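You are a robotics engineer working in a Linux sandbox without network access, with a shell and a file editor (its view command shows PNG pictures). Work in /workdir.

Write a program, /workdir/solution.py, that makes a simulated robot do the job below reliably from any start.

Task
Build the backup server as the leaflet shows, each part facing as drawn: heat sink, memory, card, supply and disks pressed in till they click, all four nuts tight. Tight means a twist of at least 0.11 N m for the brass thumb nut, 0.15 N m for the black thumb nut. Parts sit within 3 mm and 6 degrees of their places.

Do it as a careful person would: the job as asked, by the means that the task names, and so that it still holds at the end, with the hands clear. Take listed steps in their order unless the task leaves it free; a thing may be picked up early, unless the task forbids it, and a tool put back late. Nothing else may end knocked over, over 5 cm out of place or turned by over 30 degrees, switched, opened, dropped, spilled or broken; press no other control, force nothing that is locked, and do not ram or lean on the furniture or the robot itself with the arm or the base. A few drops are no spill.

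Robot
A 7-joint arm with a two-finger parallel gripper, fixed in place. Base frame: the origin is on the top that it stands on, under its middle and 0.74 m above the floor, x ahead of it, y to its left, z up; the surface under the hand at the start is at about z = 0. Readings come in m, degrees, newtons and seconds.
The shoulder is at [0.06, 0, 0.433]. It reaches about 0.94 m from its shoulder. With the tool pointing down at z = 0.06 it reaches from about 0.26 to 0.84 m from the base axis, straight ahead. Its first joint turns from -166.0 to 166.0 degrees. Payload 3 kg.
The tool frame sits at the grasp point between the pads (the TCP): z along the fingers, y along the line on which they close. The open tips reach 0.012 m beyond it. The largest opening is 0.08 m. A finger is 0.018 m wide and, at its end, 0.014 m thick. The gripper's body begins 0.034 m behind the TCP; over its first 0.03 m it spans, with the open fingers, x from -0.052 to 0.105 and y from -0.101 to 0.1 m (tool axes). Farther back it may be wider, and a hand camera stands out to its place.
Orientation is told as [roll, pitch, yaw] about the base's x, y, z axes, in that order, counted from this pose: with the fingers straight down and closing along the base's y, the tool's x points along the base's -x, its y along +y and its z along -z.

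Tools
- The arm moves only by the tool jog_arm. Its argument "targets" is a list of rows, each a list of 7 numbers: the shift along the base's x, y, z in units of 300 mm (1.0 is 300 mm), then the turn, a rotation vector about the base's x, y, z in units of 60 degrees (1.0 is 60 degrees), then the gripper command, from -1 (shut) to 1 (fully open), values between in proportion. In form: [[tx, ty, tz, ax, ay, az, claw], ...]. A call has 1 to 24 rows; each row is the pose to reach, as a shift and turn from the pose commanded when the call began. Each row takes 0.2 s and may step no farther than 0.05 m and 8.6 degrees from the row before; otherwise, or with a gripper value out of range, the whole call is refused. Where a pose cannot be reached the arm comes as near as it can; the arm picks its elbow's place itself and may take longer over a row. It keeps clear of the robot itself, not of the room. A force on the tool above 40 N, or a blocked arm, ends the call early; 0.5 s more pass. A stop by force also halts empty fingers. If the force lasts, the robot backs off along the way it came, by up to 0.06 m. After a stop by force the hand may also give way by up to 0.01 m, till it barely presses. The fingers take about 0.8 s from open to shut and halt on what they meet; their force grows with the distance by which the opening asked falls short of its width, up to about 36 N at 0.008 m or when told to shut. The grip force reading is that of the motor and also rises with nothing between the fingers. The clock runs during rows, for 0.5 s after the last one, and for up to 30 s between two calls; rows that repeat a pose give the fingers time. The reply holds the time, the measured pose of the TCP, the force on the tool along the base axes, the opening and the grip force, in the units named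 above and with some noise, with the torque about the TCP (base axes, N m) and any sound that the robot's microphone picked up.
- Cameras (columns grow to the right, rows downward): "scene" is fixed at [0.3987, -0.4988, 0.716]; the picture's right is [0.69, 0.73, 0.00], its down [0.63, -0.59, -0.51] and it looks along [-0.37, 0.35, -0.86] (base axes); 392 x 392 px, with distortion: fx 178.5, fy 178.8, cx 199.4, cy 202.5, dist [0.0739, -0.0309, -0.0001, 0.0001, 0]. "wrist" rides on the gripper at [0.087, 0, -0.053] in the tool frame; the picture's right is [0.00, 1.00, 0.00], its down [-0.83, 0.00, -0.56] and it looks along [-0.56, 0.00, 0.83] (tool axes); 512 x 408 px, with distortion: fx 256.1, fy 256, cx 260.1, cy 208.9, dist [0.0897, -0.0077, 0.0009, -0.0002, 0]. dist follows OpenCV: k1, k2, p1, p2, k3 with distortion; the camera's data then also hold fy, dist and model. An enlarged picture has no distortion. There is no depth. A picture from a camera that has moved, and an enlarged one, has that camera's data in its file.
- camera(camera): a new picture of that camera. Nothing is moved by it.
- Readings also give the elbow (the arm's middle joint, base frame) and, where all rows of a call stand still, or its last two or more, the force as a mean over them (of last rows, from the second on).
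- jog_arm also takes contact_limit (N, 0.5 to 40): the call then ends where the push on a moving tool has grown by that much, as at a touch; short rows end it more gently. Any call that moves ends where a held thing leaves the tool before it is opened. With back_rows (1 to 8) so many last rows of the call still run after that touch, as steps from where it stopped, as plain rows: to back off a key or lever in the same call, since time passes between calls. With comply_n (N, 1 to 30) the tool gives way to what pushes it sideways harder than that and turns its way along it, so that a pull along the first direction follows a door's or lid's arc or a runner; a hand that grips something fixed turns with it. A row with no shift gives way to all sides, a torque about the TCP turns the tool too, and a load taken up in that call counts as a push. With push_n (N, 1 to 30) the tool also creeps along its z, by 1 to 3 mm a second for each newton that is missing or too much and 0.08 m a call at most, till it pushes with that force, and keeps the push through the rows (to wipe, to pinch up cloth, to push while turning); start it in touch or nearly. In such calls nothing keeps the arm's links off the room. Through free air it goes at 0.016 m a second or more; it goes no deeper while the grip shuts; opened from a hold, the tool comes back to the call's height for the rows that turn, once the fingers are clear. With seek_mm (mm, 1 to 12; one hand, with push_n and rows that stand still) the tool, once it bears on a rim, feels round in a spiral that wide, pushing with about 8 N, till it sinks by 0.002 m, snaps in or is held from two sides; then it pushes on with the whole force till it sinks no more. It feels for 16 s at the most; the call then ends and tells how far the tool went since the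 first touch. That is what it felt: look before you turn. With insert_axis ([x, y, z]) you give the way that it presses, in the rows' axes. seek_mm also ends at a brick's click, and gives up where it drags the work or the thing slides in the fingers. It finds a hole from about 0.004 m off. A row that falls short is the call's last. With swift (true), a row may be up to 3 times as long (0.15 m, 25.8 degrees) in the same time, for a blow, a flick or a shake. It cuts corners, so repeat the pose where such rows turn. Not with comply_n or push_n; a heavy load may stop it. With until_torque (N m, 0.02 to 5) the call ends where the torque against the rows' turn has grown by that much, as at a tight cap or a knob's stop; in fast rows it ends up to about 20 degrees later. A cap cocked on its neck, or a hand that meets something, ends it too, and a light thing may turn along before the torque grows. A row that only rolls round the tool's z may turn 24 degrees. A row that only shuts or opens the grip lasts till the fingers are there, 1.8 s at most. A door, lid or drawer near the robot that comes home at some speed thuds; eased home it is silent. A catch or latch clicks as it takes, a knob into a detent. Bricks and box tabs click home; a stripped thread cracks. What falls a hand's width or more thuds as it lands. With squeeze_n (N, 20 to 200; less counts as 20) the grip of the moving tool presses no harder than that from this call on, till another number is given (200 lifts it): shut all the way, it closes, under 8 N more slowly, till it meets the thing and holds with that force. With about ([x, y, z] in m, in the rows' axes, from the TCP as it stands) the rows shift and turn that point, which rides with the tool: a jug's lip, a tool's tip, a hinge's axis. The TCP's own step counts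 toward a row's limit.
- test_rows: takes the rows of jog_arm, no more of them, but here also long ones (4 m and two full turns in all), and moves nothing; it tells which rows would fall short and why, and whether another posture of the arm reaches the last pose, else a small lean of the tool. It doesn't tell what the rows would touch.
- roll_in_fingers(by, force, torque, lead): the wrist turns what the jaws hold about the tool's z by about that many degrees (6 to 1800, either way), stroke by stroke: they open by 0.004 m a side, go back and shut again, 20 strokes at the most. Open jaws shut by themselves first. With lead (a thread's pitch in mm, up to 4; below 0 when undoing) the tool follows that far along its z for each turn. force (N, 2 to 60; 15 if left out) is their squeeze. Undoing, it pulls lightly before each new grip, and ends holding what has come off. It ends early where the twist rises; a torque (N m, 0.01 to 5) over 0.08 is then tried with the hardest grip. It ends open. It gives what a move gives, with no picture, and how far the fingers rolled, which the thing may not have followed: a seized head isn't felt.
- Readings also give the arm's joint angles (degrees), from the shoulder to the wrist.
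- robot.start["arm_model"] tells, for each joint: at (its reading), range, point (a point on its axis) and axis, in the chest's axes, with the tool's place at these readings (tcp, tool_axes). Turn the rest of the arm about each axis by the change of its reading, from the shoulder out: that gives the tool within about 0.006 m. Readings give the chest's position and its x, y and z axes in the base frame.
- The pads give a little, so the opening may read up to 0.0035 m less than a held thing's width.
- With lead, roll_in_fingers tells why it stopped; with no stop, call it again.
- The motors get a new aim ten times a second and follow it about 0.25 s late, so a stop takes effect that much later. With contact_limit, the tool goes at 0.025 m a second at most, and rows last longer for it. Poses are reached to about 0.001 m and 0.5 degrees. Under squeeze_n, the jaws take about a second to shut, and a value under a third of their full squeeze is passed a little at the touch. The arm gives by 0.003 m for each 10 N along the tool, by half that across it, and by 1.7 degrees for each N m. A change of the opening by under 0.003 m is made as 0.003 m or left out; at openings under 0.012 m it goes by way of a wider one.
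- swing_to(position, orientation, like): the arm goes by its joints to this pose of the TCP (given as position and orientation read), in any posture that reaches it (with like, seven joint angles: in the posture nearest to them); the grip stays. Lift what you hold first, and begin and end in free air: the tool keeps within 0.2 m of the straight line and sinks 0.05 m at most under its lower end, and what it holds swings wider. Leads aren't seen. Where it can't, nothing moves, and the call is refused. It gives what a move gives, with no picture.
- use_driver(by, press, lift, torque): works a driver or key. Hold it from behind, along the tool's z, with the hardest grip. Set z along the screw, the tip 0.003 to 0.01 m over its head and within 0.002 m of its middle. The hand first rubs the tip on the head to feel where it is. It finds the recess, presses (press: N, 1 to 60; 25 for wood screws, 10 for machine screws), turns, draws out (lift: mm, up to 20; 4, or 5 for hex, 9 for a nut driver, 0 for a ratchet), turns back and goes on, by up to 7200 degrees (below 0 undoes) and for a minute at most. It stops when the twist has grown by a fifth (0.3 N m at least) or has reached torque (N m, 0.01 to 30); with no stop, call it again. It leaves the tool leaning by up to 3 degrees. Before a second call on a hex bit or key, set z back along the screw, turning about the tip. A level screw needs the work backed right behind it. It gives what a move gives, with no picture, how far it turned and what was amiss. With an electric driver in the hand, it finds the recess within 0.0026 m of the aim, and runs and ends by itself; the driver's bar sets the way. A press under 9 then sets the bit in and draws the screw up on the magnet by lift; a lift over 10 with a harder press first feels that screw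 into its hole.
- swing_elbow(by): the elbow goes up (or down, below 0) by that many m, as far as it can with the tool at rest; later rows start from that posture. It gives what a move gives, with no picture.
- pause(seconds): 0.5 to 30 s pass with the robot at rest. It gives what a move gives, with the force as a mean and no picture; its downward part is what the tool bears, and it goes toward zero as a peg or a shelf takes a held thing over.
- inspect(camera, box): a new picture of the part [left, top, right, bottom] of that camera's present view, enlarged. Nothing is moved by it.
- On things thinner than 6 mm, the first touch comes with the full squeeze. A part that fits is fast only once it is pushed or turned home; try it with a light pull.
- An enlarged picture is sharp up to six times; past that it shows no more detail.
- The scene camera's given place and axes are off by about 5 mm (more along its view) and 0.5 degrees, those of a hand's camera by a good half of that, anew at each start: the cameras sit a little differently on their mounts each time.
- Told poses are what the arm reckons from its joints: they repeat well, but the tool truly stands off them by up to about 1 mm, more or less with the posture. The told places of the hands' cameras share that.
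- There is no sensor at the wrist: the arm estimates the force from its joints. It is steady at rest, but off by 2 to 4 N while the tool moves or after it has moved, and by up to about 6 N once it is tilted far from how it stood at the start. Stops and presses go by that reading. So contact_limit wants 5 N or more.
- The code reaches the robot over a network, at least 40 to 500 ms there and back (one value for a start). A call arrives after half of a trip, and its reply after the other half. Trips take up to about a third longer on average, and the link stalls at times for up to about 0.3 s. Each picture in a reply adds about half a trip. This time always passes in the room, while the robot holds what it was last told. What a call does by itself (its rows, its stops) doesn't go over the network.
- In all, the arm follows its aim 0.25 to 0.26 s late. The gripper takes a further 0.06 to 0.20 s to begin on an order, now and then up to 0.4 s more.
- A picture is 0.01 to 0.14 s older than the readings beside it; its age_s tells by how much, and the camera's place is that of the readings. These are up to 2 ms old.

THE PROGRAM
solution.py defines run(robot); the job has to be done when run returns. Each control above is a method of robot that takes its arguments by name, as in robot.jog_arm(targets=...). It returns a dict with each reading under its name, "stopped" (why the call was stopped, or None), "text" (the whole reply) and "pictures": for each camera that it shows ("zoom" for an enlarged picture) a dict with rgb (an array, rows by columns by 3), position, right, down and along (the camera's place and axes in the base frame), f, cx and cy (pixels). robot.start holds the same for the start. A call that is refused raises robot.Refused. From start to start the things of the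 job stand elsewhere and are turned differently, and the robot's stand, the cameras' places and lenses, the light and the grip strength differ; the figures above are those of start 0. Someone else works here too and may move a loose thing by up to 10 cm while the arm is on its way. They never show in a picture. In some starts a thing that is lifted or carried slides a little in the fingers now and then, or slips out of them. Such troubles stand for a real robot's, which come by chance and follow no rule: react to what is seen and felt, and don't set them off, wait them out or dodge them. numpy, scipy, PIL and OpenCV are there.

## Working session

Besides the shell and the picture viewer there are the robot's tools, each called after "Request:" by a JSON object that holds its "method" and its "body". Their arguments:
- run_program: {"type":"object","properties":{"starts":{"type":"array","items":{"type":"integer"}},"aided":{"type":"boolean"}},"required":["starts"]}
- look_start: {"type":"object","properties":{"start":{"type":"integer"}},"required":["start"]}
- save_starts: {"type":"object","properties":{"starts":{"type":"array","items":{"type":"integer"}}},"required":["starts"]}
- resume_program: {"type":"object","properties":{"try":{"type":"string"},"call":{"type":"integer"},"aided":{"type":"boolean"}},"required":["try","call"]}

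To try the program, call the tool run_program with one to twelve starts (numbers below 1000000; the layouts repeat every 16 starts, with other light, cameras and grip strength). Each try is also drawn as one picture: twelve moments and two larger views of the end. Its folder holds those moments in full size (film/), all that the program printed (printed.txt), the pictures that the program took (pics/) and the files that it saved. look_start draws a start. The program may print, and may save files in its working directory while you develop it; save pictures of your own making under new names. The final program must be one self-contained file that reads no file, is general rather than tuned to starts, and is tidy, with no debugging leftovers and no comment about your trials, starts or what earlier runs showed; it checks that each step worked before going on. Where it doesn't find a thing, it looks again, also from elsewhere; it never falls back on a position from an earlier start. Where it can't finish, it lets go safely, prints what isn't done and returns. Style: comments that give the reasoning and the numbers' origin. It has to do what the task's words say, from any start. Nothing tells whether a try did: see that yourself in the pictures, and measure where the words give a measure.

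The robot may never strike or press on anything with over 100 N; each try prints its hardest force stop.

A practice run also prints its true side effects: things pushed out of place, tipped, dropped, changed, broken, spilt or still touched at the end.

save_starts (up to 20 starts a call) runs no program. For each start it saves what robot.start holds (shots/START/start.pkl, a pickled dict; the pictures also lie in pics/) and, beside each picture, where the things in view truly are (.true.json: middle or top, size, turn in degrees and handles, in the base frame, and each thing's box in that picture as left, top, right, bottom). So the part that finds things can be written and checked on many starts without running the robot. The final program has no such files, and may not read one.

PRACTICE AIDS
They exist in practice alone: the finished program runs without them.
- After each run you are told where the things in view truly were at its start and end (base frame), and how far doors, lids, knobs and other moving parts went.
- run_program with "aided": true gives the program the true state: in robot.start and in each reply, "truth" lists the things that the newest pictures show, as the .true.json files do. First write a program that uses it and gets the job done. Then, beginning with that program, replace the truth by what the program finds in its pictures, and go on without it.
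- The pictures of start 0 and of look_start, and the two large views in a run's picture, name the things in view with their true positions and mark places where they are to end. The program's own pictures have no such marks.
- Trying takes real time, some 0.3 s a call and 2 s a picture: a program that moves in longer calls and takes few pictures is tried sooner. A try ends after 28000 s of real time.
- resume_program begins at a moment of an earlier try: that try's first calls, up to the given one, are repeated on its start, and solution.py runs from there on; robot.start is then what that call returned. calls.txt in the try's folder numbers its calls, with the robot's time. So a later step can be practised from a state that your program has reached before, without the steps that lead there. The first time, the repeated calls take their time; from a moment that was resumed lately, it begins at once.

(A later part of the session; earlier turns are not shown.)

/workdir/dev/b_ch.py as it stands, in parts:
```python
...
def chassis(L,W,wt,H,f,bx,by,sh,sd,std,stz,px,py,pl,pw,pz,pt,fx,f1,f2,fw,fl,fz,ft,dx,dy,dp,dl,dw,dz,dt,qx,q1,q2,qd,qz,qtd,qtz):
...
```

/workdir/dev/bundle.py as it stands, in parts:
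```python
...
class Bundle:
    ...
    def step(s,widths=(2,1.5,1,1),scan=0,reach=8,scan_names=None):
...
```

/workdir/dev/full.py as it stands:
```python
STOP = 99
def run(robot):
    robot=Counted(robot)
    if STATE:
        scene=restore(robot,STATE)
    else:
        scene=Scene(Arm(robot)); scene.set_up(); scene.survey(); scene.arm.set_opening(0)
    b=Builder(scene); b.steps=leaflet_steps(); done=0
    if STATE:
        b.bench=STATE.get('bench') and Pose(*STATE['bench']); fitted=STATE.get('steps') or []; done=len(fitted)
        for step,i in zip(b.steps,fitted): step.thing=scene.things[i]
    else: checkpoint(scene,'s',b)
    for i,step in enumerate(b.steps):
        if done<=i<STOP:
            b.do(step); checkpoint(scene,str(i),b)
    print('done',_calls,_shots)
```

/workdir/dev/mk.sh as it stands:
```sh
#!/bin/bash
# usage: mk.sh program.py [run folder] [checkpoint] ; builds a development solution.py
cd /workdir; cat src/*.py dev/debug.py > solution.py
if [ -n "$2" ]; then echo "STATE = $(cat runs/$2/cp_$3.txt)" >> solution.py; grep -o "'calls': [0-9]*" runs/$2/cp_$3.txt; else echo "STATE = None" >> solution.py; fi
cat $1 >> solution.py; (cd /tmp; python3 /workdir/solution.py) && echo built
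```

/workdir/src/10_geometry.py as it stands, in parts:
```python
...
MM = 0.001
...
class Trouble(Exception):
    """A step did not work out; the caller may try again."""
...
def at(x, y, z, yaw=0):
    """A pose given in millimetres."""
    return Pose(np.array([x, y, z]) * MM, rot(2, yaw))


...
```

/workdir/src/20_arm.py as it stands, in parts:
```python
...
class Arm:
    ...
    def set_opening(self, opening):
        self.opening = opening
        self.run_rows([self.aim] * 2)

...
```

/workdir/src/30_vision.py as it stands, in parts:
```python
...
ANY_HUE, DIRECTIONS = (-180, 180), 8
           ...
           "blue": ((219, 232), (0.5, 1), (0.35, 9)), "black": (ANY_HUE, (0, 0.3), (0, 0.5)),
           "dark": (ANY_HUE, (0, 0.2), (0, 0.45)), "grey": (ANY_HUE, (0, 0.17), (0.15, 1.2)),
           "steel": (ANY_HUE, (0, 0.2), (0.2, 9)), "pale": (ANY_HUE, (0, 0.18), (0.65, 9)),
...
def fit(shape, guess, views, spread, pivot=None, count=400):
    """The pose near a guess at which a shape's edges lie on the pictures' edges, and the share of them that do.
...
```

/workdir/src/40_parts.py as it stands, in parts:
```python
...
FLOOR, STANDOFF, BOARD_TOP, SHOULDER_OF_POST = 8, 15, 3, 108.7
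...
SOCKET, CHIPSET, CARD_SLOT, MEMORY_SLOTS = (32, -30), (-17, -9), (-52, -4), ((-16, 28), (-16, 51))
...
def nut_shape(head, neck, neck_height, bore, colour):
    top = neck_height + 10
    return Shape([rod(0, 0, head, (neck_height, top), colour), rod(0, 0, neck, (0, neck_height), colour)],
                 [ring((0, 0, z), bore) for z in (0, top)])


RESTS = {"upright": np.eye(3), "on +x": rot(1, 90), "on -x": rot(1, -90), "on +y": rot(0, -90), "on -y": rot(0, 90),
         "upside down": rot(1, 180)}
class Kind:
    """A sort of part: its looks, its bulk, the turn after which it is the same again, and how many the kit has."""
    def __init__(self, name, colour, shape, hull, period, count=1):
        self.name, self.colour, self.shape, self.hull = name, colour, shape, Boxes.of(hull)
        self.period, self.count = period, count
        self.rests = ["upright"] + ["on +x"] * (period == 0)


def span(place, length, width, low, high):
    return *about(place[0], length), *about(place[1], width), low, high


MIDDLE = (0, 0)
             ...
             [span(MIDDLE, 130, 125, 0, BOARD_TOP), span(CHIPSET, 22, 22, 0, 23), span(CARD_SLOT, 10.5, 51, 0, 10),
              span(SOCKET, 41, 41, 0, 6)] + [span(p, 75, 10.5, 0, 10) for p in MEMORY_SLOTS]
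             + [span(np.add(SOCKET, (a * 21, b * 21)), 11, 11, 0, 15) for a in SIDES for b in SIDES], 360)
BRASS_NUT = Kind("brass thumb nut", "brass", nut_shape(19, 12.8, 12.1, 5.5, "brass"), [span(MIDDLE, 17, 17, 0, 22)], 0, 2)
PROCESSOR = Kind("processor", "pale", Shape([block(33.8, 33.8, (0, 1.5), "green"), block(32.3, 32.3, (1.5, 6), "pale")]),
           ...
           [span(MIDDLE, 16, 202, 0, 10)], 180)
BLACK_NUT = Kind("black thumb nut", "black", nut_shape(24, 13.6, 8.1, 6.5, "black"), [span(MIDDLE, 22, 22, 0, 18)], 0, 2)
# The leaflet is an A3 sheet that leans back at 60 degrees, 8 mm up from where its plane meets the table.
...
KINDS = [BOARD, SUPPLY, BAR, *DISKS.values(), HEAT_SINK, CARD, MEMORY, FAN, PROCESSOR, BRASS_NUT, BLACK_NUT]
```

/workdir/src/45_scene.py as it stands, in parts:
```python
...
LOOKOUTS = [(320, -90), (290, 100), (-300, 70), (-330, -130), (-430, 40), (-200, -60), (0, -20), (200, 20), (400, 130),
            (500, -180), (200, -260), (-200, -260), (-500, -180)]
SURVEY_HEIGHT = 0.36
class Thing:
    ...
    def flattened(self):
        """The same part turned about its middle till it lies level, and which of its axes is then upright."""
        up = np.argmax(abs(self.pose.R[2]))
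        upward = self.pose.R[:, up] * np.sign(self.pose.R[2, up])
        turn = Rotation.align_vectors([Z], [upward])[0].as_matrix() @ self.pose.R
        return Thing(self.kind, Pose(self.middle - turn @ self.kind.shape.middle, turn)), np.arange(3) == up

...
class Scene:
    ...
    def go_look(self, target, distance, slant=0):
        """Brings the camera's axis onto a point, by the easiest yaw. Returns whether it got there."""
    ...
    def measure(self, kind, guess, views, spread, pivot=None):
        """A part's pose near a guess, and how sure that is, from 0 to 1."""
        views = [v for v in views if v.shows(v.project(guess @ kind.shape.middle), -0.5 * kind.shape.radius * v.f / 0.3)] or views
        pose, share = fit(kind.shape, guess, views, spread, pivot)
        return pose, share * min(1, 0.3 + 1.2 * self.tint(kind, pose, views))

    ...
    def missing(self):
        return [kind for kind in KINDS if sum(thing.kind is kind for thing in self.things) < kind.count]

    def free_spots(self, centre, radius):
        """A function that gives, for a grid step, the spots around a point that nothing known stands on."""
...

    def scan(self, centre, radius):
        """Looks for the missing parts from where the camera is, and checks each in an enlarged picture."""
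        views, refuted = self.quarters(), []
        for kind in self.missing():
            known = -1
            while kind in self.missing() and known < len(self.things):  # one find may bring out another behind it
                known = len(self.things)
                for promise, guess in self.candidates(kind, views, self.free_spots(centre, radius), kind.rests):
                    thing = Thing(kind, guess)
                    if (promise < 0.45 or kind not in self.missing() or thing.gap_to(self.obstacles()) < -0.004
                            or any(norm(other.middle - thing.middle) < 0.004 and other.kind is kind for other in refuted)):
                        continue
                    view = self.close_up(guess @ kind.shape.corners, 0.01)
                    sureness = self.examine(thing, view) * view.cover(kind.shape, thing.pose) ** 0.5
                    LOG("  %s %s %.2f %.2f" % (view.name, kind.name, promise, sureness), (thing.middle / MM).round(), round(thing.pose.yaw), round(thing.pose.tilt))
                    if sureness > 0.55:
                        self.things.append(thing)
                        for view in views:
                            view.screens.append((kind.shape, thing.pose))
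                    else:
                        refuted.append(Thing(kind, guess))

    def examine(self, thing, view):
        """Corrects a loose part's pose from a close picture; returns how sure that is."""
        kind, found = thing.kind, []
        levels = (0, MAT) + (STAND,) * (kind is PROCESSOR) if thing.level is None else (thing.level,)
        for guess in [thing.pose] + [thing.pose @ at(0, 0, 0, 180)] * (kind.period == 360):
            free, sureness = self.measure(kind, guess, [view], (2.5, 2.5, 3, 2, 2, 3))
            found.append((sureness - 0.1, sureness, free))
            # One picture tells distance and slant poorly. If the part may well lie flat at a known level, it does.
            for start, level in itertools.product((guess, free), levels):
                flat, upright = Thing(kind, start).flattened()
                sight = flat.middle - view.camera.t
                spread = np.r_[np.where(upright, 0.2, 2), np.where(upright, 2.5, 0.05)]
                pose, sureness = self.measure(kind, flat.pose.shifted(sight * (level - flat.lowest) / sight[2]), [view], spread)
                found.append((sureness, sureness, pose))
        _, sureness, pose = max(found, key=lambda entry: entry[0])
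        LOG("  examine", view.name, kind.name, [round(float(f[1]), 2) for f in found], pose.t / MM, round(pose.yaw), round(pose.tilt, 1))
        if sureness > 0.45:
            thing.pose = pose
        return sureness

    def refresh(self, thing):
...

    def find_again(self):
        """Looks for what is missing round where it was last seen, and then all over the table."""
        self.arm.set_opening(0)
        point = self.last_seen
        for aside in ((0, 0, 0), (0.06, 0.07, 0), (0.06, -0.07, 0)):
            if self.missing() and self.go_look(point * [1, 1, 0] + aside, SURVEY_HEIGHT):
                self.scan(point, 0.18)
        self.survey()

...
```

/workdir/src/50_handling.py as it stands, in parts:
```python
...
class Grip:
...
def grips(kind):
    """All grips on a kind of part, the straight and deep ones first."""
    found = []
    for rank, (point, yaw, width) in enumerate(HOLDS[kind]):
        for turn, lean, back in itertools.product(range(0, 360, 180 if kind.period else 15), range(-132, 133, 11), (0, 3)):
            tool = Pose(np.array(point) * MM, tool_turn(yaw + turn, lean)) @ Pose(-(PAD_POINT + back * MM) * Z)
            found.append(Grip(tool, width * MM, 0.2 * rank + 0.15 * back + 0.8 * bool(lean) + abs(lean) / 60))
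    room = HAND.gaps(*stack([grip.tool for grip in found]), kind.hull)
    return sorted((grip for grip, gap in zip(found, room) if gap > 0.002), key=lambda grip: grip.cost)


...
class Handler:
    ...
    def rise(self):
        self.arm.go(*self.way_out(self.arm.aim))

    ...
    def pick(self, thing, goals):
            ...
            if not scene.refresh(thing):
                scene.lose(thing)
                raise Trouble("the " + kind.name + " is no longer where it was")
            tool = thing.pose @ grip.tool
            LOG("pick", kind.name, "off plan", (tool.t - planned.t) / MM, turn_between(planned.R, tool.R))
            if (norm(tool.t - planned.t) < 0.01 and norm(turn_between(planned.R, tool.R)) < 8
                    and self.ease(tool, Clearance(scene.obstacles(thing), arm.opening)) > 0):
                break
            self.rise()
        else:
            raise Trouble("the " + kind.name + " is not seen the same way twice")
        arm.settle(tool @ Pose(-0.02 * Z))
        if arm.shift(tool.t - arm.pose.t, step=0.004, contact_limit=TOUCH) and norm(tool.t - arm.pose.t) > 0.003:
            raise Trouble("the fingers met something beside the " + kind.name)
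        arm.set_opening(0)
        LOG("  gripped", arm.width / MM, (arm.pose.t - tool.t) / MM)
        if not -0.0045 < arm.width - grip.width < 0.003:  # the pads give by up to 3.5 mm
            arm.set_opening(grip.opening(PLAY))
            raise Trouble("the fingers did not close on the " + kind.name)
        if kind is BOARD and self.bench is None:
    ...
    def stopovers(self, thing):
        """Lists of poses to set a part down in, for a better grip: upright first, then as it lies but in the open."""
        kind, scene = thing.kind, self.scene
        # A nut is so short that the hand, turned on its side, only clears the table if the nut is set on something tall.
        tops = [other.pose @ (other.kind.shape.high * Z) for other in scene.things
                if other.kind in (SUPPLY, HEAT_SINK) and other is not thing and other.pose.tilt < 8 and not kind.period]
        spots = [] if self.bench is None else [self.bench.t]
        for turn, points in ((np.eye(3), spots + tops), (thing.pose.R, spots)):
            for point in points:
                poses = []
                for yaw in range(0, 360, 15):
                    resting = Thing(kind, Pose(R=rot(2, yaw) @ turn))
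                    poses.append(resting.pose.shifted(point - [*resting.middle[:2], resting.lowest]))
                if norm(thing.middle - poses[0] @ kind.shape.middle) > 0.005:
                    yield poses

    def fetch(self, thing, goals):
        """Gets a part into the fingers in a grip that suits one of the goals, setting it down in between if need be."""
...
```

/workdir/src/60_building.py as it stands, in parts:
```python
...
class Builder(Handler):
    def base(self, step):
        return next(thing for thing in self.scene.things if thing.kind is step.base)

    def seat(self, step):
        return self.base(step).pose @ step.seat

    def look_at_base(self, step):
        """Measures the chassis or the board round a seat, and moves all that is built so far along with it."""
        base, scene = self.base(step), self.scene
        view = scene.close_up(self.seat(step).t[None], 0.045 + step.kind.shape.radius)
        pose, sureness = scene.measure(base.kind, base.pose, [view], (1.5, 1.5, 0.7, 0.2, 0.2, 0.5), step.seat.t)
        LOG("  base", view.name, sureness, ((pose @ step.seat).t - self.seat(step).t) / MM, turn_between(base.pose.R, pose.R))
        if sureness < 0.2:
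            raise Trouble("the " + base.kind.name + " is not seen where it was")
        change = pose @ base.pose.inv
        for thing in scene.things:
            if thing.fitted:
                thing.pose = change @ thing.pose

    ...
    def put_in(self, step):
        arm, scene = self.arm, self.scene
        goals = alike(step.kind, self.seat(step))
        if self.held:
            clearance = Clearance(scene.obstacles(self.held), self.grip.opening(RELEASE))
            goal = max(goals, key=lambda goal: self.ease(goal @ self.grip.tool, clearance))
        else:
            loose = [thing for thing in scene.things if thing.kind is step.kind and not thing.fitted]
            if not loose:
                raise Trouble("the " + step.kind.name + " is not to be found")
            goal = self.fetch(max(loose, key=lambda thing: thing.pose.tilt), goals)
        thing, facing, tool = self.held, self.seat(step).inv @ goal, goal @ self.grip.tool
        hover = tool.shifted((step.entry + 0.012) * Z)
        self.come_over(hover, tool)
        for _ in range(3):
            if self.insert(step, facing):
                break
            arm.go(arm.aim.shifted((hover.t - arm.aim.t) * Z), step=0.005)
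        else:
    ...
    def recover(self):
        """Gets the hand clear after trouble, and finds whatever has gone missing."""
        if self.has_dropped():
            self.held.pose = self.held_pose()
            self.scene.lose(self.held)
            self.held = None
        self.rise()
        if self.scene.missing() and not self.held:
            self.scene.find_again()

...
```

```bash
cd /workdir && python3 - <<'EOF'
def sub(p,*pairs):
    s=open(p).read()
    for a,b in pairs:
        assert s.count(a)==1,(p,a,s.count(a))
        s=s.replace(a,b)
    open(p,'w').write(s)
sub('src/30_vision.py',('''           "dark": (ANY_HUE, (0, 0.2), (0, 0.45)),''','''           "graphite": (ANY_HUE, (0, 0.3), (0, 0.72)), "dark": (ANY_HUE, (0, 0.2), (0, 0.45)),'''))
sub('src/40_parts.py',('span(SOCKET, 41, 41, 0, 6)]','span(SOCKET, 41, 41, 0, BOARD_TOP)]'),
 ('Kind("black thumb nut", "black", nut_shape(24, 13.6, 8.1, 6.5, "black")','Kind("black thumb nut", "graphite", nut_shape(24, 13.6, 8.1, 6.5, "graphite")'),
 ('''        self.rests = ["upright"] + ["on +x"] * (period == 0)
''','''        # Nuts are round, and the tall brass ones often lie on their sides.
        self.rests = ["upright", "on +x", "upside down"] if period == 0 else list(RESTS)
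        self.usual_rests = self.rests[:2 if colour == "brass" else 1]
'''),
 ('[span(MIDDLE, 17, 17, 0, 22)]','[span(MIDDLE, 17.5, 17.5, 0, 22)]'))
sub('src/45_scene.py',('''            free, sureness = self.measure(kind, guess, [view], (2.5, 2.5, 3, 2, 2, 3))
            found.append((sureness - 0.1, sureness, free))
''','''            for spread, doubt in (((4, 4, 5, 12, 12, 6), 0.14), ((2.5, 2.5, 3, 2, 2, 3), 0.1)):
                free, sureness = self.measure(kind, guess, [view], spread)
                found.append((sureness - doubt, sureness, free))
'''),
('''        if sureness > 0.45:
            thing.pose = pose
        return sureness
''','''        if kind.period == 0 and pose.tilt > 10:  # a round part's spin is free, so its y is taken to be level
            pose = pose @ at(0, 0, 0, math.degrees(math.atan2(pose.R[2, 1], pose.R[2, 0])))
        if sureness > 0.45:
            thing.pose = pose
        return sureness
'''),
('''    def scan(self, centre, radius):''','''    def scan(self, centre, radius, kinds, fallen):'''),
('''        for kind in self.missing():
            known = -1''','''        for kind in kinds:
            known = -1'''),
('''self.free_spots(centre, radius), kind.rests):''','''self.free_spots(centre, radius), kind.rests if fallen else kind.usual_rests):'''),
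('''                    if sureness > 0.55:''','''                    if sureness > 0.5 and sureness * promise > 0.38:'''))
s=open('src/45_scene.py').read()
s=s[:s.index("    def find_again(self):")]+'''    def loose(self, kind):
        return [thing for thing in self.things if thing.kind is kind and not thing.fitted]

    def survey(self, kinds, fallen=False):
        """Looks over the table, from more and more places, till no part of these kinds is missing."""
        self.arm.set_opening(0)
        for x, y in LOOKOUTS:
            target = self.chassis.pose @ (np.array([x, y, 0]) * MM)
            if set(kinds) & set(self.missing()) and self.go_look(target, SURVEY_HEIGHT):
                self.scan(target, 0.25, kinds, fallen)

    def find_again(self, kind):
        """Looks for a missing part round where it was last seen, and then all over the table, however it lies."""
        self.arm.set_opening(0)
        for aside in ((0, 0, 0), (0.06, 0.07, 0), (0.06, -0.07, 0)) if self.last_seen is not None else ():
            if kind in self.missing() and self.go_look(self.last_seen * [1, 1, 0] + aside, SURVEY_HEIGHT):
                self.scan(self.last_seen, 0.18, [kind], True)
        self.last_seen = None
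        self.survey([kind], True)
'''
open('src/45_scene.py','w').write(s)
sub('src/50_handling.py',('range(-132, 133, 11), (0, 3)):','range(-132, 133, 11), (0, 1.5, 3, 4.5)):'),
('''            found.append(Grip(tool, width * MM, 0.2 * rank + 0.15 * back + 0.8 * bool(lean) + abs(lean) / 60))
''','''            bite = kind.shape.high[2] - min((tool @ (np.array([x, 0, 12]) * MM))[2] for x in (-9, 9))
            if abs(lean) > 45 or bite > 0.0035:  # how far the deeper corner of a tip gets below the part's top
                found.append(Grip(tool, width * MM, 0.2 * rank + 0.15 * back + 0.8 * bool(lean) + abs(lean) / 60))
'''),
('(thing.pose.R, spots)):','(thing.flattened()[0].pose.R, spots)):'))
sub('src/60_building.py',('''        pose, sureness = scene.measure(base.kind, base.pose, [view], (1.5, 1.5, 0.7, 0.2, 0.2, 0.5), step.seat.t)''',
'''        pose, sureness = fit(base.kind.shape, base.pose, [view], (1.5, 1.5, 0.7, 0.2, 0.2, 0.5), step.seat.t)'''),
('if sureness < 0.2:','if sureness < 0.35:'),
('''            loose = [thing for thing in scene.things if thing.kind is step.kind and not thing.fitted]
            if not loose:
                raise Trouble("the " + step.kind.name + " is not to be found")
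            goal = self.fetch(max(loose, key''','''            if not scene.loose(step.kind):
                scene.find_again(step.kind)
            if not scene.loose(step.kind):
                raise Trouble("the " + step.kind.name + " is not to be found")
            goal = self.fetch(max(scene.loose(step.kind), key'''),
('''        self.rise()
        if self.scene.missing() and not self.held:
            self.scene.find_again()
''','''        self.rise()
'''),
('"""Gets the hand clear after trouble, and finds whatever has gone missing."""','"""Gets the hand clear after trouble."""'))
sub('dev/full.py',('scene.survey();','scene.survey(KINDS);'))
open('dev/sub.py','w').write('''def sub(p,*pairs):
    p='/workdir/'+p; s=open(p).read()
    for a,b in pairs:
        assert s.count(a)==1,(p,a,s.count(a))
        s=s.replace(a,b)
    open(p,'w').write(s)
def between(p,a,b,new):
    p='/workdir/'+p; s=open(p).read(); assert s.count(a)==1,(a,s.count(a))
    i=s.index(a); j=s.index(b,i) if b else len(s)
    open(p,'w').write(s[:i]+new+s[j:])
''')
EOF
dev/mk.sh dev/full.py
```

```text
built
```

Request:
{"method": "run_program", "body": {"starts": [3,9]}}

```text
start 3: the program crashed; ended at 1385 s after 786 calls; force stops 1, the hardest at 40 N; side effects: bs disk2 is still touched; picture: runs/027_start3/film.png
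truly, at the start (base frame, m): server chassis middle [0.298, -0.046, 0.065], turned -90.0 degrees; mainboard middle [0.353, 0.343, 0.02], turned -89.0 degrees; processor middle [0.197, 0.369, 0.019], turned -89.0 degrees; cooling fan middle [0.275, -0.255, 0.033], turned -90.0 degrees; cooling fan middle [0.275, -0.31, 0.033], turned -90.0 degrees; clamp bar middle [0.325, -0.468, 0.013], turned -90.0 degrees; brass thumb nut middle [0.195, 0.234, 0.019], turned -89.0 degrees; brass thumb nut middle [0.197, 0.184, 0.019], turned -89.0 degrees; heat sink middle [0.199, 0.299, 0.024], turned -89.0 degrees; memory module middle [0.401, 0.204, 0.023], turned -89.0 degrees; memory module middle [0.351, 0.203, 0.023], turned -89.0 degrees; network card middle [0.286, 0.201, 0.031], turned -89.0 degrees; power supply middle [0.187, -0.298, 0.028], turned -90.0 degrees; hard disk middle [0.391, -0.275, 0.068], turned -90.0 degrees; hard disk middle [0.345, -0.275, 0.068], turned -90.0 degrees; hard disk middle [0.437, -0.275, 0.068], turned -90.0 degrees
truly, at the end (base frame, m): server chassis middle [0.299, -0.044, 0.065], turned -90.0 degrees; mainboard middle [0.266, 0.038, 0.026], turned -90.0 degrees; cooling fan middle [0.25, -0.056, 0.033], turned 90.0 degrees; cooling fan middle [0.351, -0.056, 0.033], turned -90.0 degrees; clamp bar middle [0.325, -0.468, 0.013], turned -90.0 degrees; brass thumb nut middle [0.309, -0.015, 0.029], turned -136.0 degrees; brass thumb nut middle [0.216, 0.091, 0.029], turned -129.0 degrees; heat sink middle [0.236, 0.006, 0.04], turned -90.0 degrees; memory module middle [0.294, 0.054, 0.033], turned -90.0 degrees; memory module middle [0.317, 0.054, 0.033], turned -90.0 degrees; network card middle [0.262, 0.09, 0.041], turned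 -90.0 degrees; power supply middle [0.374, 0.041, 0.028], turned -90.0 degrees; hard disk middle [0.391, -0.275, 0.068], turned -90.0 degrees; hard disk middle [0.345, -0.275, 0.068], turned -90.0 degrees; hard disk middle [0.437, -0.274, 0.143], turned -90.0 degrees; hard disk middle [0.437, -0.38, 0.068], turned -90.0 degrees
mainboard: the mainboard is no longer where it was
processor: the arm stopped on its way: out of reach
blue disk: found no clear way to [ 0.235 -0.161  0.279]
blue disk: found no clear way to [ 0.235 -0.161  0.279]
blue disk: found no clear way to [ 0.235 -0.161  0.279]
blue disk: found no clear way to [ 0.235 -0.161  0.279]
blue disk: found no clear way to [ 0.235 -0.161  0.279]
Traceback (most recent call last):
  File "solution.py", line 1831, in run
    b.do(step); checkpoint(scene,str(i),b)
    ~~~~^^^^^^
  File "solution.py", line 1758, in do
    raise Trouble("gave up on the " + step.kind.name)
<run_path>.Trouble: gave up on the blue disk

start 9: the program crashed; ended at 415 s after 271 calls; force stops 0; side effects: bs nut0 is still touched; picture: runs/027_start9/film.png
truly, at the start (base frame, m): server chassis middle [0.263, -0.053, 0.065], turned -89.0 degrees; mainboard middle [0.315, 0.335, 0.02], turned -90.0 degrees; cooling fan middle [0.236, -0.391, 0.033], turned -137.0 degrees; cooling fan middle [0.225, -0.31, 0.033], turned -90.0 degrees; clamp bar middle [0.275, -0.468, 0.013], turned -90.0 degrees; brass thumb nut middle [0.052, 0.321, 0.009], turned -16.0 degrees; memory module middle [0.36, 0.195, 0.023], turned -90.0 degrees; memory module middle [0.31, 0.195, 0.023], turned -90.0 degrees; network card middle [0.245, 0.195, 0.031], turned -90.0 degrees; power supply middle [0.137, -0.298, 0.028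], turned -90.0 degrees; hard disk middle [0.341, -0.275, 0.068], turned -90.0 degrees; hard disk middle [0.295, -0.275, 0.068], turned -90.0 degrees; hard disk middle [0.387, -0.275, 0.068], turned -90.0 degrees; hard disk middle [0.387, -0.38, 0.068], turned -90.0 degrees; hard disk middle [0.341, -0.38, 0.068], turned -90.0 degrees; hard disk middle [0.295, -0.38, 0.068], turned -90.0 degrees
truly, at the end (base frame, m): server chassis middle [0.263, -0.053, 0.065], turned -89.0 degrees; mainboard middle [0.228, 0.028, 0.027], turned -89.0 degrees; cooling fan middle [0.236, -0.391, 0.033], turned -137.0 degrees; cooling fan middle [0.225, -0.31, 0.033], turned -90.0 degrees; clamp bar middle [0.275, -0.468, 0.013], turned -90.0 degrees; brass thumb nut middle [0.192, 0.09, 0.088], turned -121.0 degrees; heat sink middle [0.16, 0.295, 0.024], turned -90.0 degrees; memory module middle [0.31, 0.195, 0.023], turned -90.0 degrees; network card middle [0.245, 0.195, 0.031], turned -90.0 degrees; power supply middle [0.137, -0.298, 0.028], turned -90.0 degrees; hard disk middle [0.341, -0.275, 0.068], turned -90.0 degrees; hard disk middle [0.295, -0.275, 0.068], turned -90.0 degrees; hard disk middle [0.387, -0.275, 0.068], turned -90.0 degrees; hard disk middle [0.387, -0.38, 0.068], turned -90.0 degrees; hard disk middle [0.341, -0.38, 0.068], turned -90.0 degrees; hard disk middle [0.295, -0.38, 0.068], turned -90.0 degrees
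brass thumb nut: the brass thumb nut is no longer where it was
brass thumb nut: found no clear way to [0.199 0.089 0.106]
brass thumb nut: found no clear way to [0.199 0.089 0.106]
brass thumb nut: found no clear way to [0.199 0.089 0.106]
brass thumb nut: found no clear way to [0.199 0.089 0.106]
Traceback (most recent call last):
  File "solution.py", line 1831, in run
    b.do(step); checkpoint(scene,str(i),b)
    ~~~~^^^^^^
  File "solution.py", line 1758, in do
    raise Trouble("gave up on the " + step.kind.name)
<run_path>.Trouble: gave up on the brass thumb nut
```

```bash
cd /workdir; cat > dev/l.sh <<'EOF'
#!/bin/bash
# shows log and trace of a run (default: newest); b = brief log
cd /workdir; r=${2:-$(ls runs | tail -1)}; echo $r
case $1 in l) cut -c1-200 runs/$r/log.txt;; t) cut -c1-400 runs/$r/trace.txt;;
b) sed -n '/== checkpoint s/,$p;' runs/$r/log.txt | grep -v "^    " | sed 's/np.float64//g' | cut -c1-190;; esac
EOF
dev/l.sh b 027_start3 | head -150 | grep -v "^  base\|^  load\|^  gripped"
```

```text
027_start3
== checkpoint s 84 cpu 35.28
choose mainboard 5.67 cost 0.20 width 22.00 12
  examine v042 mainboard [0.11, 0.09, 0.08, 0.07, 0.09, 0.07, 0.08, 0.09, 0.08, 0.07, 0.08, 0.07] [347.5  343.9    0.01] -90 0.00
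TROUBLE 90 the mainboard is no longer where it was
  examine v047 mainboard [0.63, 0.62, 0.38, 0.63, 0.39, 0.63, 0.22, 0.21, 0.17, 0.21, 0.18, 0.21] [307.54 313.8    8.18] -90 0.00
  v047 mainboard 0.63 0.63 [308. 314.  20.] -90 0
choose mainboard 5.65 cost 0.20 width 22.00 12
  examine v048 mainboard [0.71, 0.71, 0.34, 0.71, 0.35, 0.71, 0.26, 0.24, 0.19, 0.24, 0.22, 0.24] [308.14 313.06   8.22] -90 0.00
pick mainboard off plan [ 0.61 -0.73  0.04] [ 0.01  0.   -0.04]
  lowered [0.51 0.03 0.2 ] [1.3 0.7 0.2]
  seated v051 0.67 [-0.43  0.55  0.37] [0.1  0.2  0.42]
== checkpoint 0 125 cpu 51.40
choose brass thumb nut 4.33 cost 1.62 width 17.50 744
  examine v053 brass thumb nut [0.73, 0.73, 0.29, 0.7, 0.28, 0.71] [195.66 183.17   8.34] -1 0.00
pick brass thumb nut off plan [ 0.67 -0.06  0.14] [0.01 0.01 0.76]
  lowered [-0.29  0.85  4.05] [  0.1   0.8 -10. ]
  seated v056 0.70 [-0.04  1.63 -0.57] [ 0.11 -0.37  0.26]
turning 2.15 cost 0.00 room 20
swing [ 40.  20.  -2. 161. 165.   2.  52.] [32.42086067809785, 32.42086067809785, 32.42086067809785, -327.5791393219022, -327.5791393219022]
  tight v058 0.69 [ 0.72  1.06 -0.05] turned 2211.80 of 1992.63
== checkpoint 1 345 cpu 67.96
choose brass thumb nut 5.32 cost 0.00 width 17.50 120
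  examine v059 brass thumb nut [0.73, 0.73, 0.32, 0.72, 0.31, 0.72] [194.98 234.37   8.12] -1 0.00
pick brass thumb nut off plan [ 1.31  1.08 -0.05] [0.   0.02 0.71]
  lowered [ 0.04 -0.07  4.76] [-1.   0.8  2.8]
  seated v062 0.70 [ 0.11  0.05 -0.11] [ 0.    0.04 -0.2 ]
turning 3.00 cost 0.00 room 60
  tight v064 0.71 [-0.6   0.46 -0.23] turned 2686.40 of 2200.30
== checkpoint 2 479 cpu 70.38
choose processor 4.22 cost 0.20 width 33.80 116
  examine v065 processor [0.73, 0.72, 0.44, 0.4, 0.72, 0.44, 0.4, 0.72] [197.25 368.47  16.21] 2 0.00
pick processor off plan [ 2.19 -0.16  0.25] [-0.03  0.02  0.06]
TROUBLE 493 the arm stopped on its way: out of reach
swing [ 110.   32.  -62.  174.  108.   30. -209.] [30.455565681994585, 30.455565681994585, 30.455565681994585, -329.5444343180054, -329.5444343180054, -329.5444343180054]
  lowered [ 0.39 -0.29  0.71] [0.3 1.6 3. ]
  seated v068 0.68 [-0.26 -0.11  0.44] [ 0.23 -0.28 -0.46]
== checkpoint 3 522 cpu 72.30
choose heat sink 5.11 cost 0.65 width 46.00 32
  examine v069 heat sink [0.87, 0.87, 0.32, 0.86, 0.32, 0.86] [198.15 298.9    8.27] 92 0.00
pick heat sink off plan [1.19 0.41 0.11] [0.01 0.02 0.13]
  lowered [0.6  0.03 0.65] [ 0.3  1.  -7.2]
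  seated v072 0.89 [ 0.59 -0.03  0.57] [ 0.06 -0.15 -0.01]
== checkpoint 4 545 cpu 73.89
choose memory module 6.00 cost 0.00 width 68.00 4
  examine v073 memory module [0.66, 0.66, 0.42, 0.66, 0.41, 0.65] [400.36 203.98   8.1 ] 92 0.00
pick memory module off plan [0.54 0.34 0.05] [ 0.02 -0.04  0.16]
  lowered [0.09 0.08 6.57] [-0.5 -0.3  3.6]
  pushed 14 [ 0.04 -0.22  4.97] [-0.9   0.85 11.26] 
  pushed 22 [ 0.08 -0.16 -0.33] [-0.35  0.72 16.7 ] heard: snap
  seated v076 0.72 [-0.1  -0.07 -0.04] [ 0.05 -0.18  0.15]
== checkpoint 5 573 cpu 75.06
choose memory module 6.00 cost 0.00 width 68.00 4
  examine v077 memory module [0.69, 0.68, 0.44, 0.68, 0.44, 0.68] [350.51 202.39   7.97] 92 0.00
pick memory module off plan [ 0.76 -1.93 -0.03] [0.01 0.01 0.15]
  lowered [0.   0.23 7.1 ] [-0.1  0.2  3.3]
  pushed 14 [-0.1   0.13  5.4 ] [-0.6   0.14 11.34] 
  pushed 22 [0.1  0.09 0.4 ] [-0.69  0.8  16.32] heard: snap
  seated v080 0.67 [0.34 0.09 0.3 ] [-0.17  0.1  -0.04]
== checkpoint 6 604 cpu 76.16
choose card 6.00 cost 0.00 width 13.80 4
  examine v081 card [0.66, 0.65, 0.48, 0.64, 0.48, 0.65, 0.49, 0.48, 0.46, 0.45, 0.43, 0.46] [285.54 200.8    8.12] -89 0.00
pick card off plan [0.75 0.05 0.23] [0.05 0.01 0.24]
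  lowered [0.18 0.03 6.87] [0.6 1.2 2. ]
  pushed 14 [ 0.13 -0.27  4.02] [-1.5   1.39 10.42] 
  pushed 22 [ 0.38 -0.17  0.07] [-2.04  1.72 17.81] heard: snap
  seated v084 0.77 [-0.31  0.18  0.66] [0.46 0.26 0.  ]
== checkpoint 7 636 cpu 77.74
choose power supply 5.90 cost 0.00 width 43.30 4
  examine v085 power supply [0.85, 0.85, 0.41, 0.84, 0.41, 0.84, 0.16, 0.16, 0.09, 0.15, 0.09, 0.15] [ 187.03 -298.17    7.87] -90 0.00
pick power supply off plan [ 0.93 -0.88 -0.44] [0.03 0.05 0.06]
  lowered [-0.25 -0.13  1.65] [ 0.6 -0.4 -1.3]
  pushed 14 [-0.25  0.13  0.25] [-1.49  0.55  8.4 ] heard: snap
  seated v088 0.88 [-0.45 -0.14  0.25] [ 0.13 -0.06  0.16]
== checkpoint 8 666 cpu 79.59
choose fan 4.86 cost 0.67 width 15.00 32
  examine v089 fan [0.97, 0.97, 0.5, 0.96, 0.5, 0.96] [ 274.68 -254.72    8.3 ] 90 0.00
pick fan off plan [ 0.48 -0.36  0.12] [ 0.   -0.03  0.02]
swing [-14.  16. -22. 161.  56.   7. -91.] [179.74621277965014, -180.25378722034986, 179.74621277965014, -180.25378722034986, 179.74621277965014, -180.25378722034986]
  lowered [ 0.16 -0.42 -0.17] [ 0.9 -0.3  1.3]
  seated v092 0.88 [-0.23  0.28  0.49] [ 0.18 -0.22 -0.05]
== checkpoint 9 701 cpu 80.91
choose fan 5.63 cost 0.00 width 15.00 10
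swing [ -8.  15.   8. 162. 141.  -3.  38.] [-179.67219685626802, 180.32780314373198, -179.67219685626802, 180.32780314373198, -179.67219685626802, 180.32780314373198]
  examine v093 fan [0.97, 0.97, 0.5, 0.97, 0.5, 0.97] [ 274.46 -309.68    8.14] 90 0.00
pick fan off plan [ 0.2  -0.26 -0.03] [-0.02 -0.   -0.02]
  lowered [ 0.77 -0.56 -0.32] [-0.1  0.7  0.2]
  seated v096 0.78 [-0.13  0.24 -0.03] [-0.03  0.07  0.04]
== checkpoint 10 736 cpu 82.15
choose blue disk 5.73 cost 0.00 width 29.40 12
  examine v097 blue disk [0.51, 0.5, 0.35, 0.5, 0.35, 0.5, 0.74, 0.75, 0.44, 0.74, 0.44, 0.73] [ 436.23 -274.79    7.84] -90 0.00
pick blue disk off plan [  0.14 -36.34  -0.2 ] [  0.01  -0.11 179.91]
choose blue disk 5.93 cost 0.00 width 29.40 4
  examine v098 blue disk [0.77, 0.76, 0.49, 0.76, 0.49, 0.77, 0.51, 0.51, 0.38, 0.51, 0.38, 0.51] [ 436.44 -275.06    7.93] -90 0.00
pick blue disk off plan [ 0.19 -0.28  0.09] [ 0.01  0.01 -0.12]
swing [  8.  20. -42. 141.  29.  28. -58.] [-0.11348027232691038, 359.8865197276731, -0.11348027232691038, 359.8865197276731, -0.11348027232691038, 359.8865197276731]
TROUBLE 758 found no clear way to [ 0.235 -0.161  0.279]
swing [  8.  20. -42. 141.  29.  28. -58.] [-0.11348027232691038, 359.8865197276731, -0.11348027232691038, 359.8865197276731, -0.11348027232691038, 359.8865197276731]
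TROUBLE 765 found no clear way to [ 0.235 -0.161  0.279]
swing [  8.  20. -42. 141.  29.  28. -58.] [-0.11348027232691038, 359.8865197276731, -0.11348027232691038, 359.8865197276731, -0.11348027232691038, 359.8865197276731]
TROUBLE 772 found no clear way to [ 0.235 -0.161  0.279]
swing [  8.  20. -42. 141.  29.  28. -58.] [-0.11348027232691038, 359.8865197276731, -0.11348027232691038, 359.8865197276731, -0.11348027232691038, 359.8865197276731]
TROUBLE 779 found no clear way to [ 0.235 -0.161  0.279]
swing [  8.  20. -42. 141.  29.  28. -58.] [-0.11348027232691038, 359.8865197276731, -0.11348027232691038, 359.8865197276731, -0.11348027232691038, 359.8865197276731]
TROUBLE 786 found no clear way to [ 0.235 -0.161  0.279]
```

```bash
cd /workdir && dev/l.sh b 027_start9; dev/l.sh t 027_start9 | tail -32 | cut -c1-330
```

```text
027_start9
== checkpoint s 76 cpu 36.05
choose mainboard 5.21 cost 0.20 width 22.00 24
  examine v045 mainboard [0.64, 0.64, 0.27, 0.62, 0.27, 0.62, 0.23, 0.21, 0.18, 0.23, 0.17, 0.22] [315.65 334.46   8.29] -90 0.00
pick mainboard off plan [0.35 0.11 0.11] [-0.02 -0.01  0.14]
  gripped 21.70 [-0.08 -0.43 -0.08]
  load v046 0.68 0.68 [0.05 0.1  0.9 ] [ 0.12 -0.33  0.17]
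  base v047 0.74 [ 1.13 -0.13  0.28] [-0.14 -0.03 -0.02]
  lowered [-0.06 -0.37  0.61] [ 2.2 -0.6 -1.2]
  seated v048 0.67 [ 0.54  0.4  -0.13] [-0.09  0.01 -0.07]
  base v049 0.74 [ 0.09  0.08 -0.32] [-0.05 -0.01  0.02]
== checkpoint 0 100 cpu 40.13
choose brass thumb nut 2.80 cost 2.94 width 17.50 2232
  examine v050 brass thumb nut [0.7, 0.71, 0.71, 0.24, 0.7, 0.28] [ 56.82 331.81   8.65] -105 90.00
pick brass thumb nut off plan [1.15 0.62 1.48] [-2.46  0.69  0.44]
  gripped 16.30 [0.14 0.82 1.46]
  load v051 0.58 0.58 [ 0.95 -0.3  -0.05] [ 0.3  -0.48  0.08]
  lowered [-0.47  0.67  0.57] [2.2 0.1 1.6]
choose brass thumb nut 3.02 cost 2.21 width 17.50 2496
swing [   8.   34.   31.  143.  -69.   17. -151.] [-4.362030312254802, 355.6379696877452, -4.362030312254802, 355.6379696877452, -4.362030312254802, 355.6379696877452]
  examine v052 brass thumb nut [0.01, 0.01, 0.01, 0.01] [320.49 347.08  17.02] -109 90.00
TROUBLE 140 the brass thumb nut is no longer where it was
choose brass thumb nut 2.09 cost 1.80 width 17.50 2494
  examine v053 brass thumb nut [0.66, 0.69, 0.27, 0.59, 0.25, 0.59] [155.58 230.     8.6 ] 0 0.00
pick brass thumb nut off plan [0.26 1.21 0.39] [ 0.01 -0.01 -0.63]
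  gripped 16.30 [0.38 0.37 0.15]
swing [ 58.  20.   1. 154.  38.  38.   7.] [-27.7666653068286, -27.7666653068286, -27.7666653068286, 332.2333346931714, 332.2333346931714, 332.2333346931714]
TROUBLE 182 found no clear way to [0.199 0.089 0.106]
swing [ -21.   47.   37.  144.  155.  -30. -128.] [-2.842170943040401e-14, -2.842170943040401e-14, -2.842170943040401e-14, 360.0, 360.0, 360.0]
TROUBLE 211 found no clear way to [0.199 0.089 0.106]
swing [ 38.  15.  -9. 171.  51.  31. -11.] [2.842170943040401e-14, 2.842170943040401e-14, 2.842170943040401e-14, -360.0, -360.0, -360.0]
TROUBLE 240 found no clear way to [0.199 0.089 0.106]
swing [ -21.   47.   37.  144.  155.  -29. -128.] [-2.842170943040401e-14, -2.842170943040401e-14, -2.842170943040401e-14, 360.0, 360.0, 360.0]
TROUBLE 271 found no clear way to [0.199 0.089 0.106]
240 test_rows would fall short: row 3, 4 (row 3: the arm would meet the robot's body; short by 0.024 m and 0.0 degrees; no clear posture reaches the last pose from here; it does with the tool turned by [-12.0, 3.0, 8.0] degrees about the base axes)
241 jog_arm 3 {} t 376.2 [199.2  88.6 106. ] [-0.1, 32.9, -13.4] F [2.4, 0.0, -0.3] T [-0.18, 0.26, 0.21] w 0.0163 38.5  | mean force: [2.34, -0.03, -0.32] / roll: [20.0, -20.0]
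242 test_rows would fall short: row 12, 13 (row 12: the arm would meet the robot's body; short by 0.024 m and 0.0 degrees; no clear posture reaches the last pose from here; it does with the tool turned by [-12.0, 3.0, 8.0] degrees about the base axes)
243 test_rows would fall short: row 12, 13 (row 12: the arm would meet the robot's body; short by 0.024 m and 0.0 degrees; no clear posture reaches the last pose from here; it does with the tool turned by [-12.0, 3.0, 8.0] degrees about the base axes)
244 test_rows would fall short: row 12, 13 (row 12: the arm would meet the robot's body; short by 0.024 m and 0.0 degrees; no clear posture reaches the last pose from here; it does with the tool turned by [-12.0, 3.0, 8.0] degrees about the base axes)
245 test_rows would fall short: row 2, 3, 4, 5, 6, 7, 8, 9, 10, 11, 12, 13 (row 2: joint 5, 6 at its end (1 is at the shoulder); short by 0.022 m and 26.0 degrees; no clear posture reaches the last pose from here; it does with the tool turned by [-12.0, 3.0, 8.0] degrees about the base axes)
246 test_rows would fall short: row 2, 3, 4, 5, 6, 7, 8, 9, 10, 11, 12, 13 (row 2: joint 5, 6 at its end (1 is at the shoulder); short by 0.03 m and 38.0 degrees; no clear posture reaches the last pose from here; it does with the tool turned by [-12.0, 3.0, 8.0] degrees about the base axes)
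247 test_rows would fall short: row 1, 2, 3, 4, 5, 6, 7, 8, 9, 12, 13 (row 1: joint 5, 6 at its end (1 is at the shoulder); short by 0.025 m and 0.0 degrees; no clear posture reaches the last pose from here; it does with the tool turned by [-12.0, 3.0, 8.0] degrees about the base axes)
248 swing_to 0 {} t 380.2 [199.3  88.7 106. ] [-0.1, 32.9, -13.4] F [2.2, 0.0, -0.3] T [-0.18, 0.24, 0.21] w 0.0163 37.8 q [ -21   47   37  144  155  -29 -128] | 
249 test_rows would fall short: row 3, 4 (row 3: the arm would meet the robot's body; short by 0.024 m and 0.0 degrees; no clear posture reaches the last pose from here; it does with the tool turned by [-12.0, 3.0, 8.0] degrees about the base axes)
250 swing_to 0 {} t 382.0 [199.1  89.  106.9] [-0.1, 32.9, -13.4] F [0.7, -1.0, -1.0] T [0.06, -0.07, 0.06] w 0.0163 37.7 q [ -28   50   45  146  143  -32 -115] | 
251 test_rows would fall short: row 3, 4 (row 3: the arm would meet the robot's body; short by 0.024 m and 0.0 degrees; no clear posture reaches the last pose from here; it does with the tool turned by [-12.0, 3.0, 8.0] degrees about the base axes)
252 swing_to 0 {} t 384.4 [283.5 211.7 151.3] [19.4, 10.0, 30.4] F [0.8, 0.2, -0.3] T [-0.13, -0.14, -0.05] w 0.0163 38.2 q [ -22   47   61  137  140  -33 -140] | 
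253 swing_to 0 {} t 386.2 [298.5 356.9 243.1] [16.7, -17.8, 69.4] F [1.5, -1.0, -1.3] T [0.32, -0.04, 0.09] w 0.0163 37.8 q [ -15   43   75  128  140  -32 -169] | 
254 swing_to 0 {} t 387.9 [248.9 469.8 347.5] [-3.3, -33.8, 109.7] F [2.7, -0.8, -0.9] T [-0.04, 0.08, 0.09] w 0.0163 37.8 q [  -8   39   86  120  142  -31 -194] | 
255 swing_to 0 {} t 389.7 [256.  468.7 267.2] [8.0, -27.4, 82.4] F [1.2, 0.5, -0.9] T [-0.09, -0.01, 0.15] w 0.0163 38.1 q [   6   36   68  120  138  -25 -166] | 
256 swing_to 0 {} t 391.4 [272.5 458.1 207.9] [13.3, -21.6, 58.8] F [1.3, 0.5, 0.0] T [-0.03, 0.11, 0.15] w 0.0163 37.8 q [  22   33   49  121  139  -18 -144] | 
257 swing_to 0 {} t 393.5 [299.  445.8 172. ] [16.3, -17.4, 36.5] F [1.8, -1.5, -1.2] T [0.14, 0.25, 0.16] w 0.0163 38.4 q [ 33  31  37 125 119 -12 -98] | 
258 swing_to 0 {} t 395.2 [331.2 437.4 160.3] [20.5, -13.8, 14.7] F [0.8, 0.6, -2.5] T [-0.12, -0.15, -0.11] w 0.0163 37.9 q [ 46  29  20 125 120  -6 -76] | 
259 swing_to 0 {} t 397.0 [363.4 435.4 171.8] [25.5, -8.5, -6.4] F [1.3, -1.0, -0.3] T [0.18, -0.07, -0.07] w 0.0163 37.8 q [ 60  26   3 127 111   0 -44] | 
260 swing_to 0 {} t 398.9 [391.  439.4 199.6] [30.3, 0.4, -26.0] F [1.5, 0.9, -2.0] T [0.14, 0.14, -0.15] w 0.0163 38.2 q [ 72  24 -11 128 108   6 -17] | 
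261 swing_to 0 {} t 400.6 [410.  445.5 238. ] [30.6, 13.4, -45.2] F [1.3, -1.9, -0.4] T [0.29, 0.0, 0.08] w 0.0163 37.7 q [ 84  21 -26 129 100  12  14] | 
262 swing_to 0 {} t 402.0 [413.3 447.1 248.5] [29.8, 17.0, -49.8] F [1.5, -1.6, -1.6] T [0.28, -0.06, -0.04] w 0.0163 38.3 q [ 92  21 -35 130  99  15  22] | 
263 swing_to 0 {} t 404.1 [306.5 245.9 133.5] [8.3, 20.7, -20.1] F [3.6, 0.8, -0.8] T [-0.11, 0.37, 0.39] w 0.0163 37.8 q [ 97  24 -50 153  78  42  -4] | 
264 swing_to 0 {} t 405.5 [216.  142.7 129.2] [3.5, 34.4, -10.0] F [1.6, 0.4, -0.4] T [-0.14, 0.21, 0.22] w 0.0163 37.7 q [102  25 -61 165  68  55 -16] | 
265 swing_to 0 {} t 406.9 [199.2  88.6 106.3] [0.1, 32.9, -13.3] F [3.4, 1.7, 0.3] T [-0.03, 0.26, 0.18] w 0.0163 37.6 q [ 97  33 -56 168  75  55 -25] | 
266 test_rows would fall short: row 3, 4 (row 3: the arm would meet the robot's body; short by 0.027 m and 0.0 degrees; no clear posture reaches the last pose from here; it does with the tool turned by [-12.0, 3.0, 8.0] degrees about the base axes)
267 swing_to 0 {} t 409.0 [231.2 252.  164.5] [17.4, 27.1, 18.8] F [1.9, -0.6, -1.0] T [-0.03, -0.02, -0.08] w 0.0163 38.1 q [112  17 -63 157  61  52 -20] | 
268 swing_to 0 {} t 411.1 [230.7 170.5 128. ] [8.3, 30.6, 4.0] F [0.6, 1.8, 2.3] T [-0.19, 0.05, 0.12] w 0.0163 38.1 q [ 79  15 -38 163  56  42 -16] | 
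269 swing_to 0 {} t 413.0 [210.8 110.3 110.5] [2.2, 32.5, -8.0] F [1.7, 0.8, 0.7] T [0.07, 0.05, 0.12] w 0.0163 37.8 q [ 51  15 -18 168  53  34 -12] | 
270 swing_to 0 {} t 414.6 [199.1  88.6 105.9] [0.1, 33.0, -13.0] F [1.7, 0.7, 0.3] T [-0.07, 0.09, 0.4] w 0.0163 38.2 q [ 38  15  -9 171  51  31 -11] | 
271 test_rows would fall short: row 3, 4 (row 3: the arm would meet the robot's body; short by 0.025 m and 0.0 degrees; no clear posture reaches the last pose from here; it does with the tool turned by [-12.0, 3.0, 8.0] degrees about the base axes)
```

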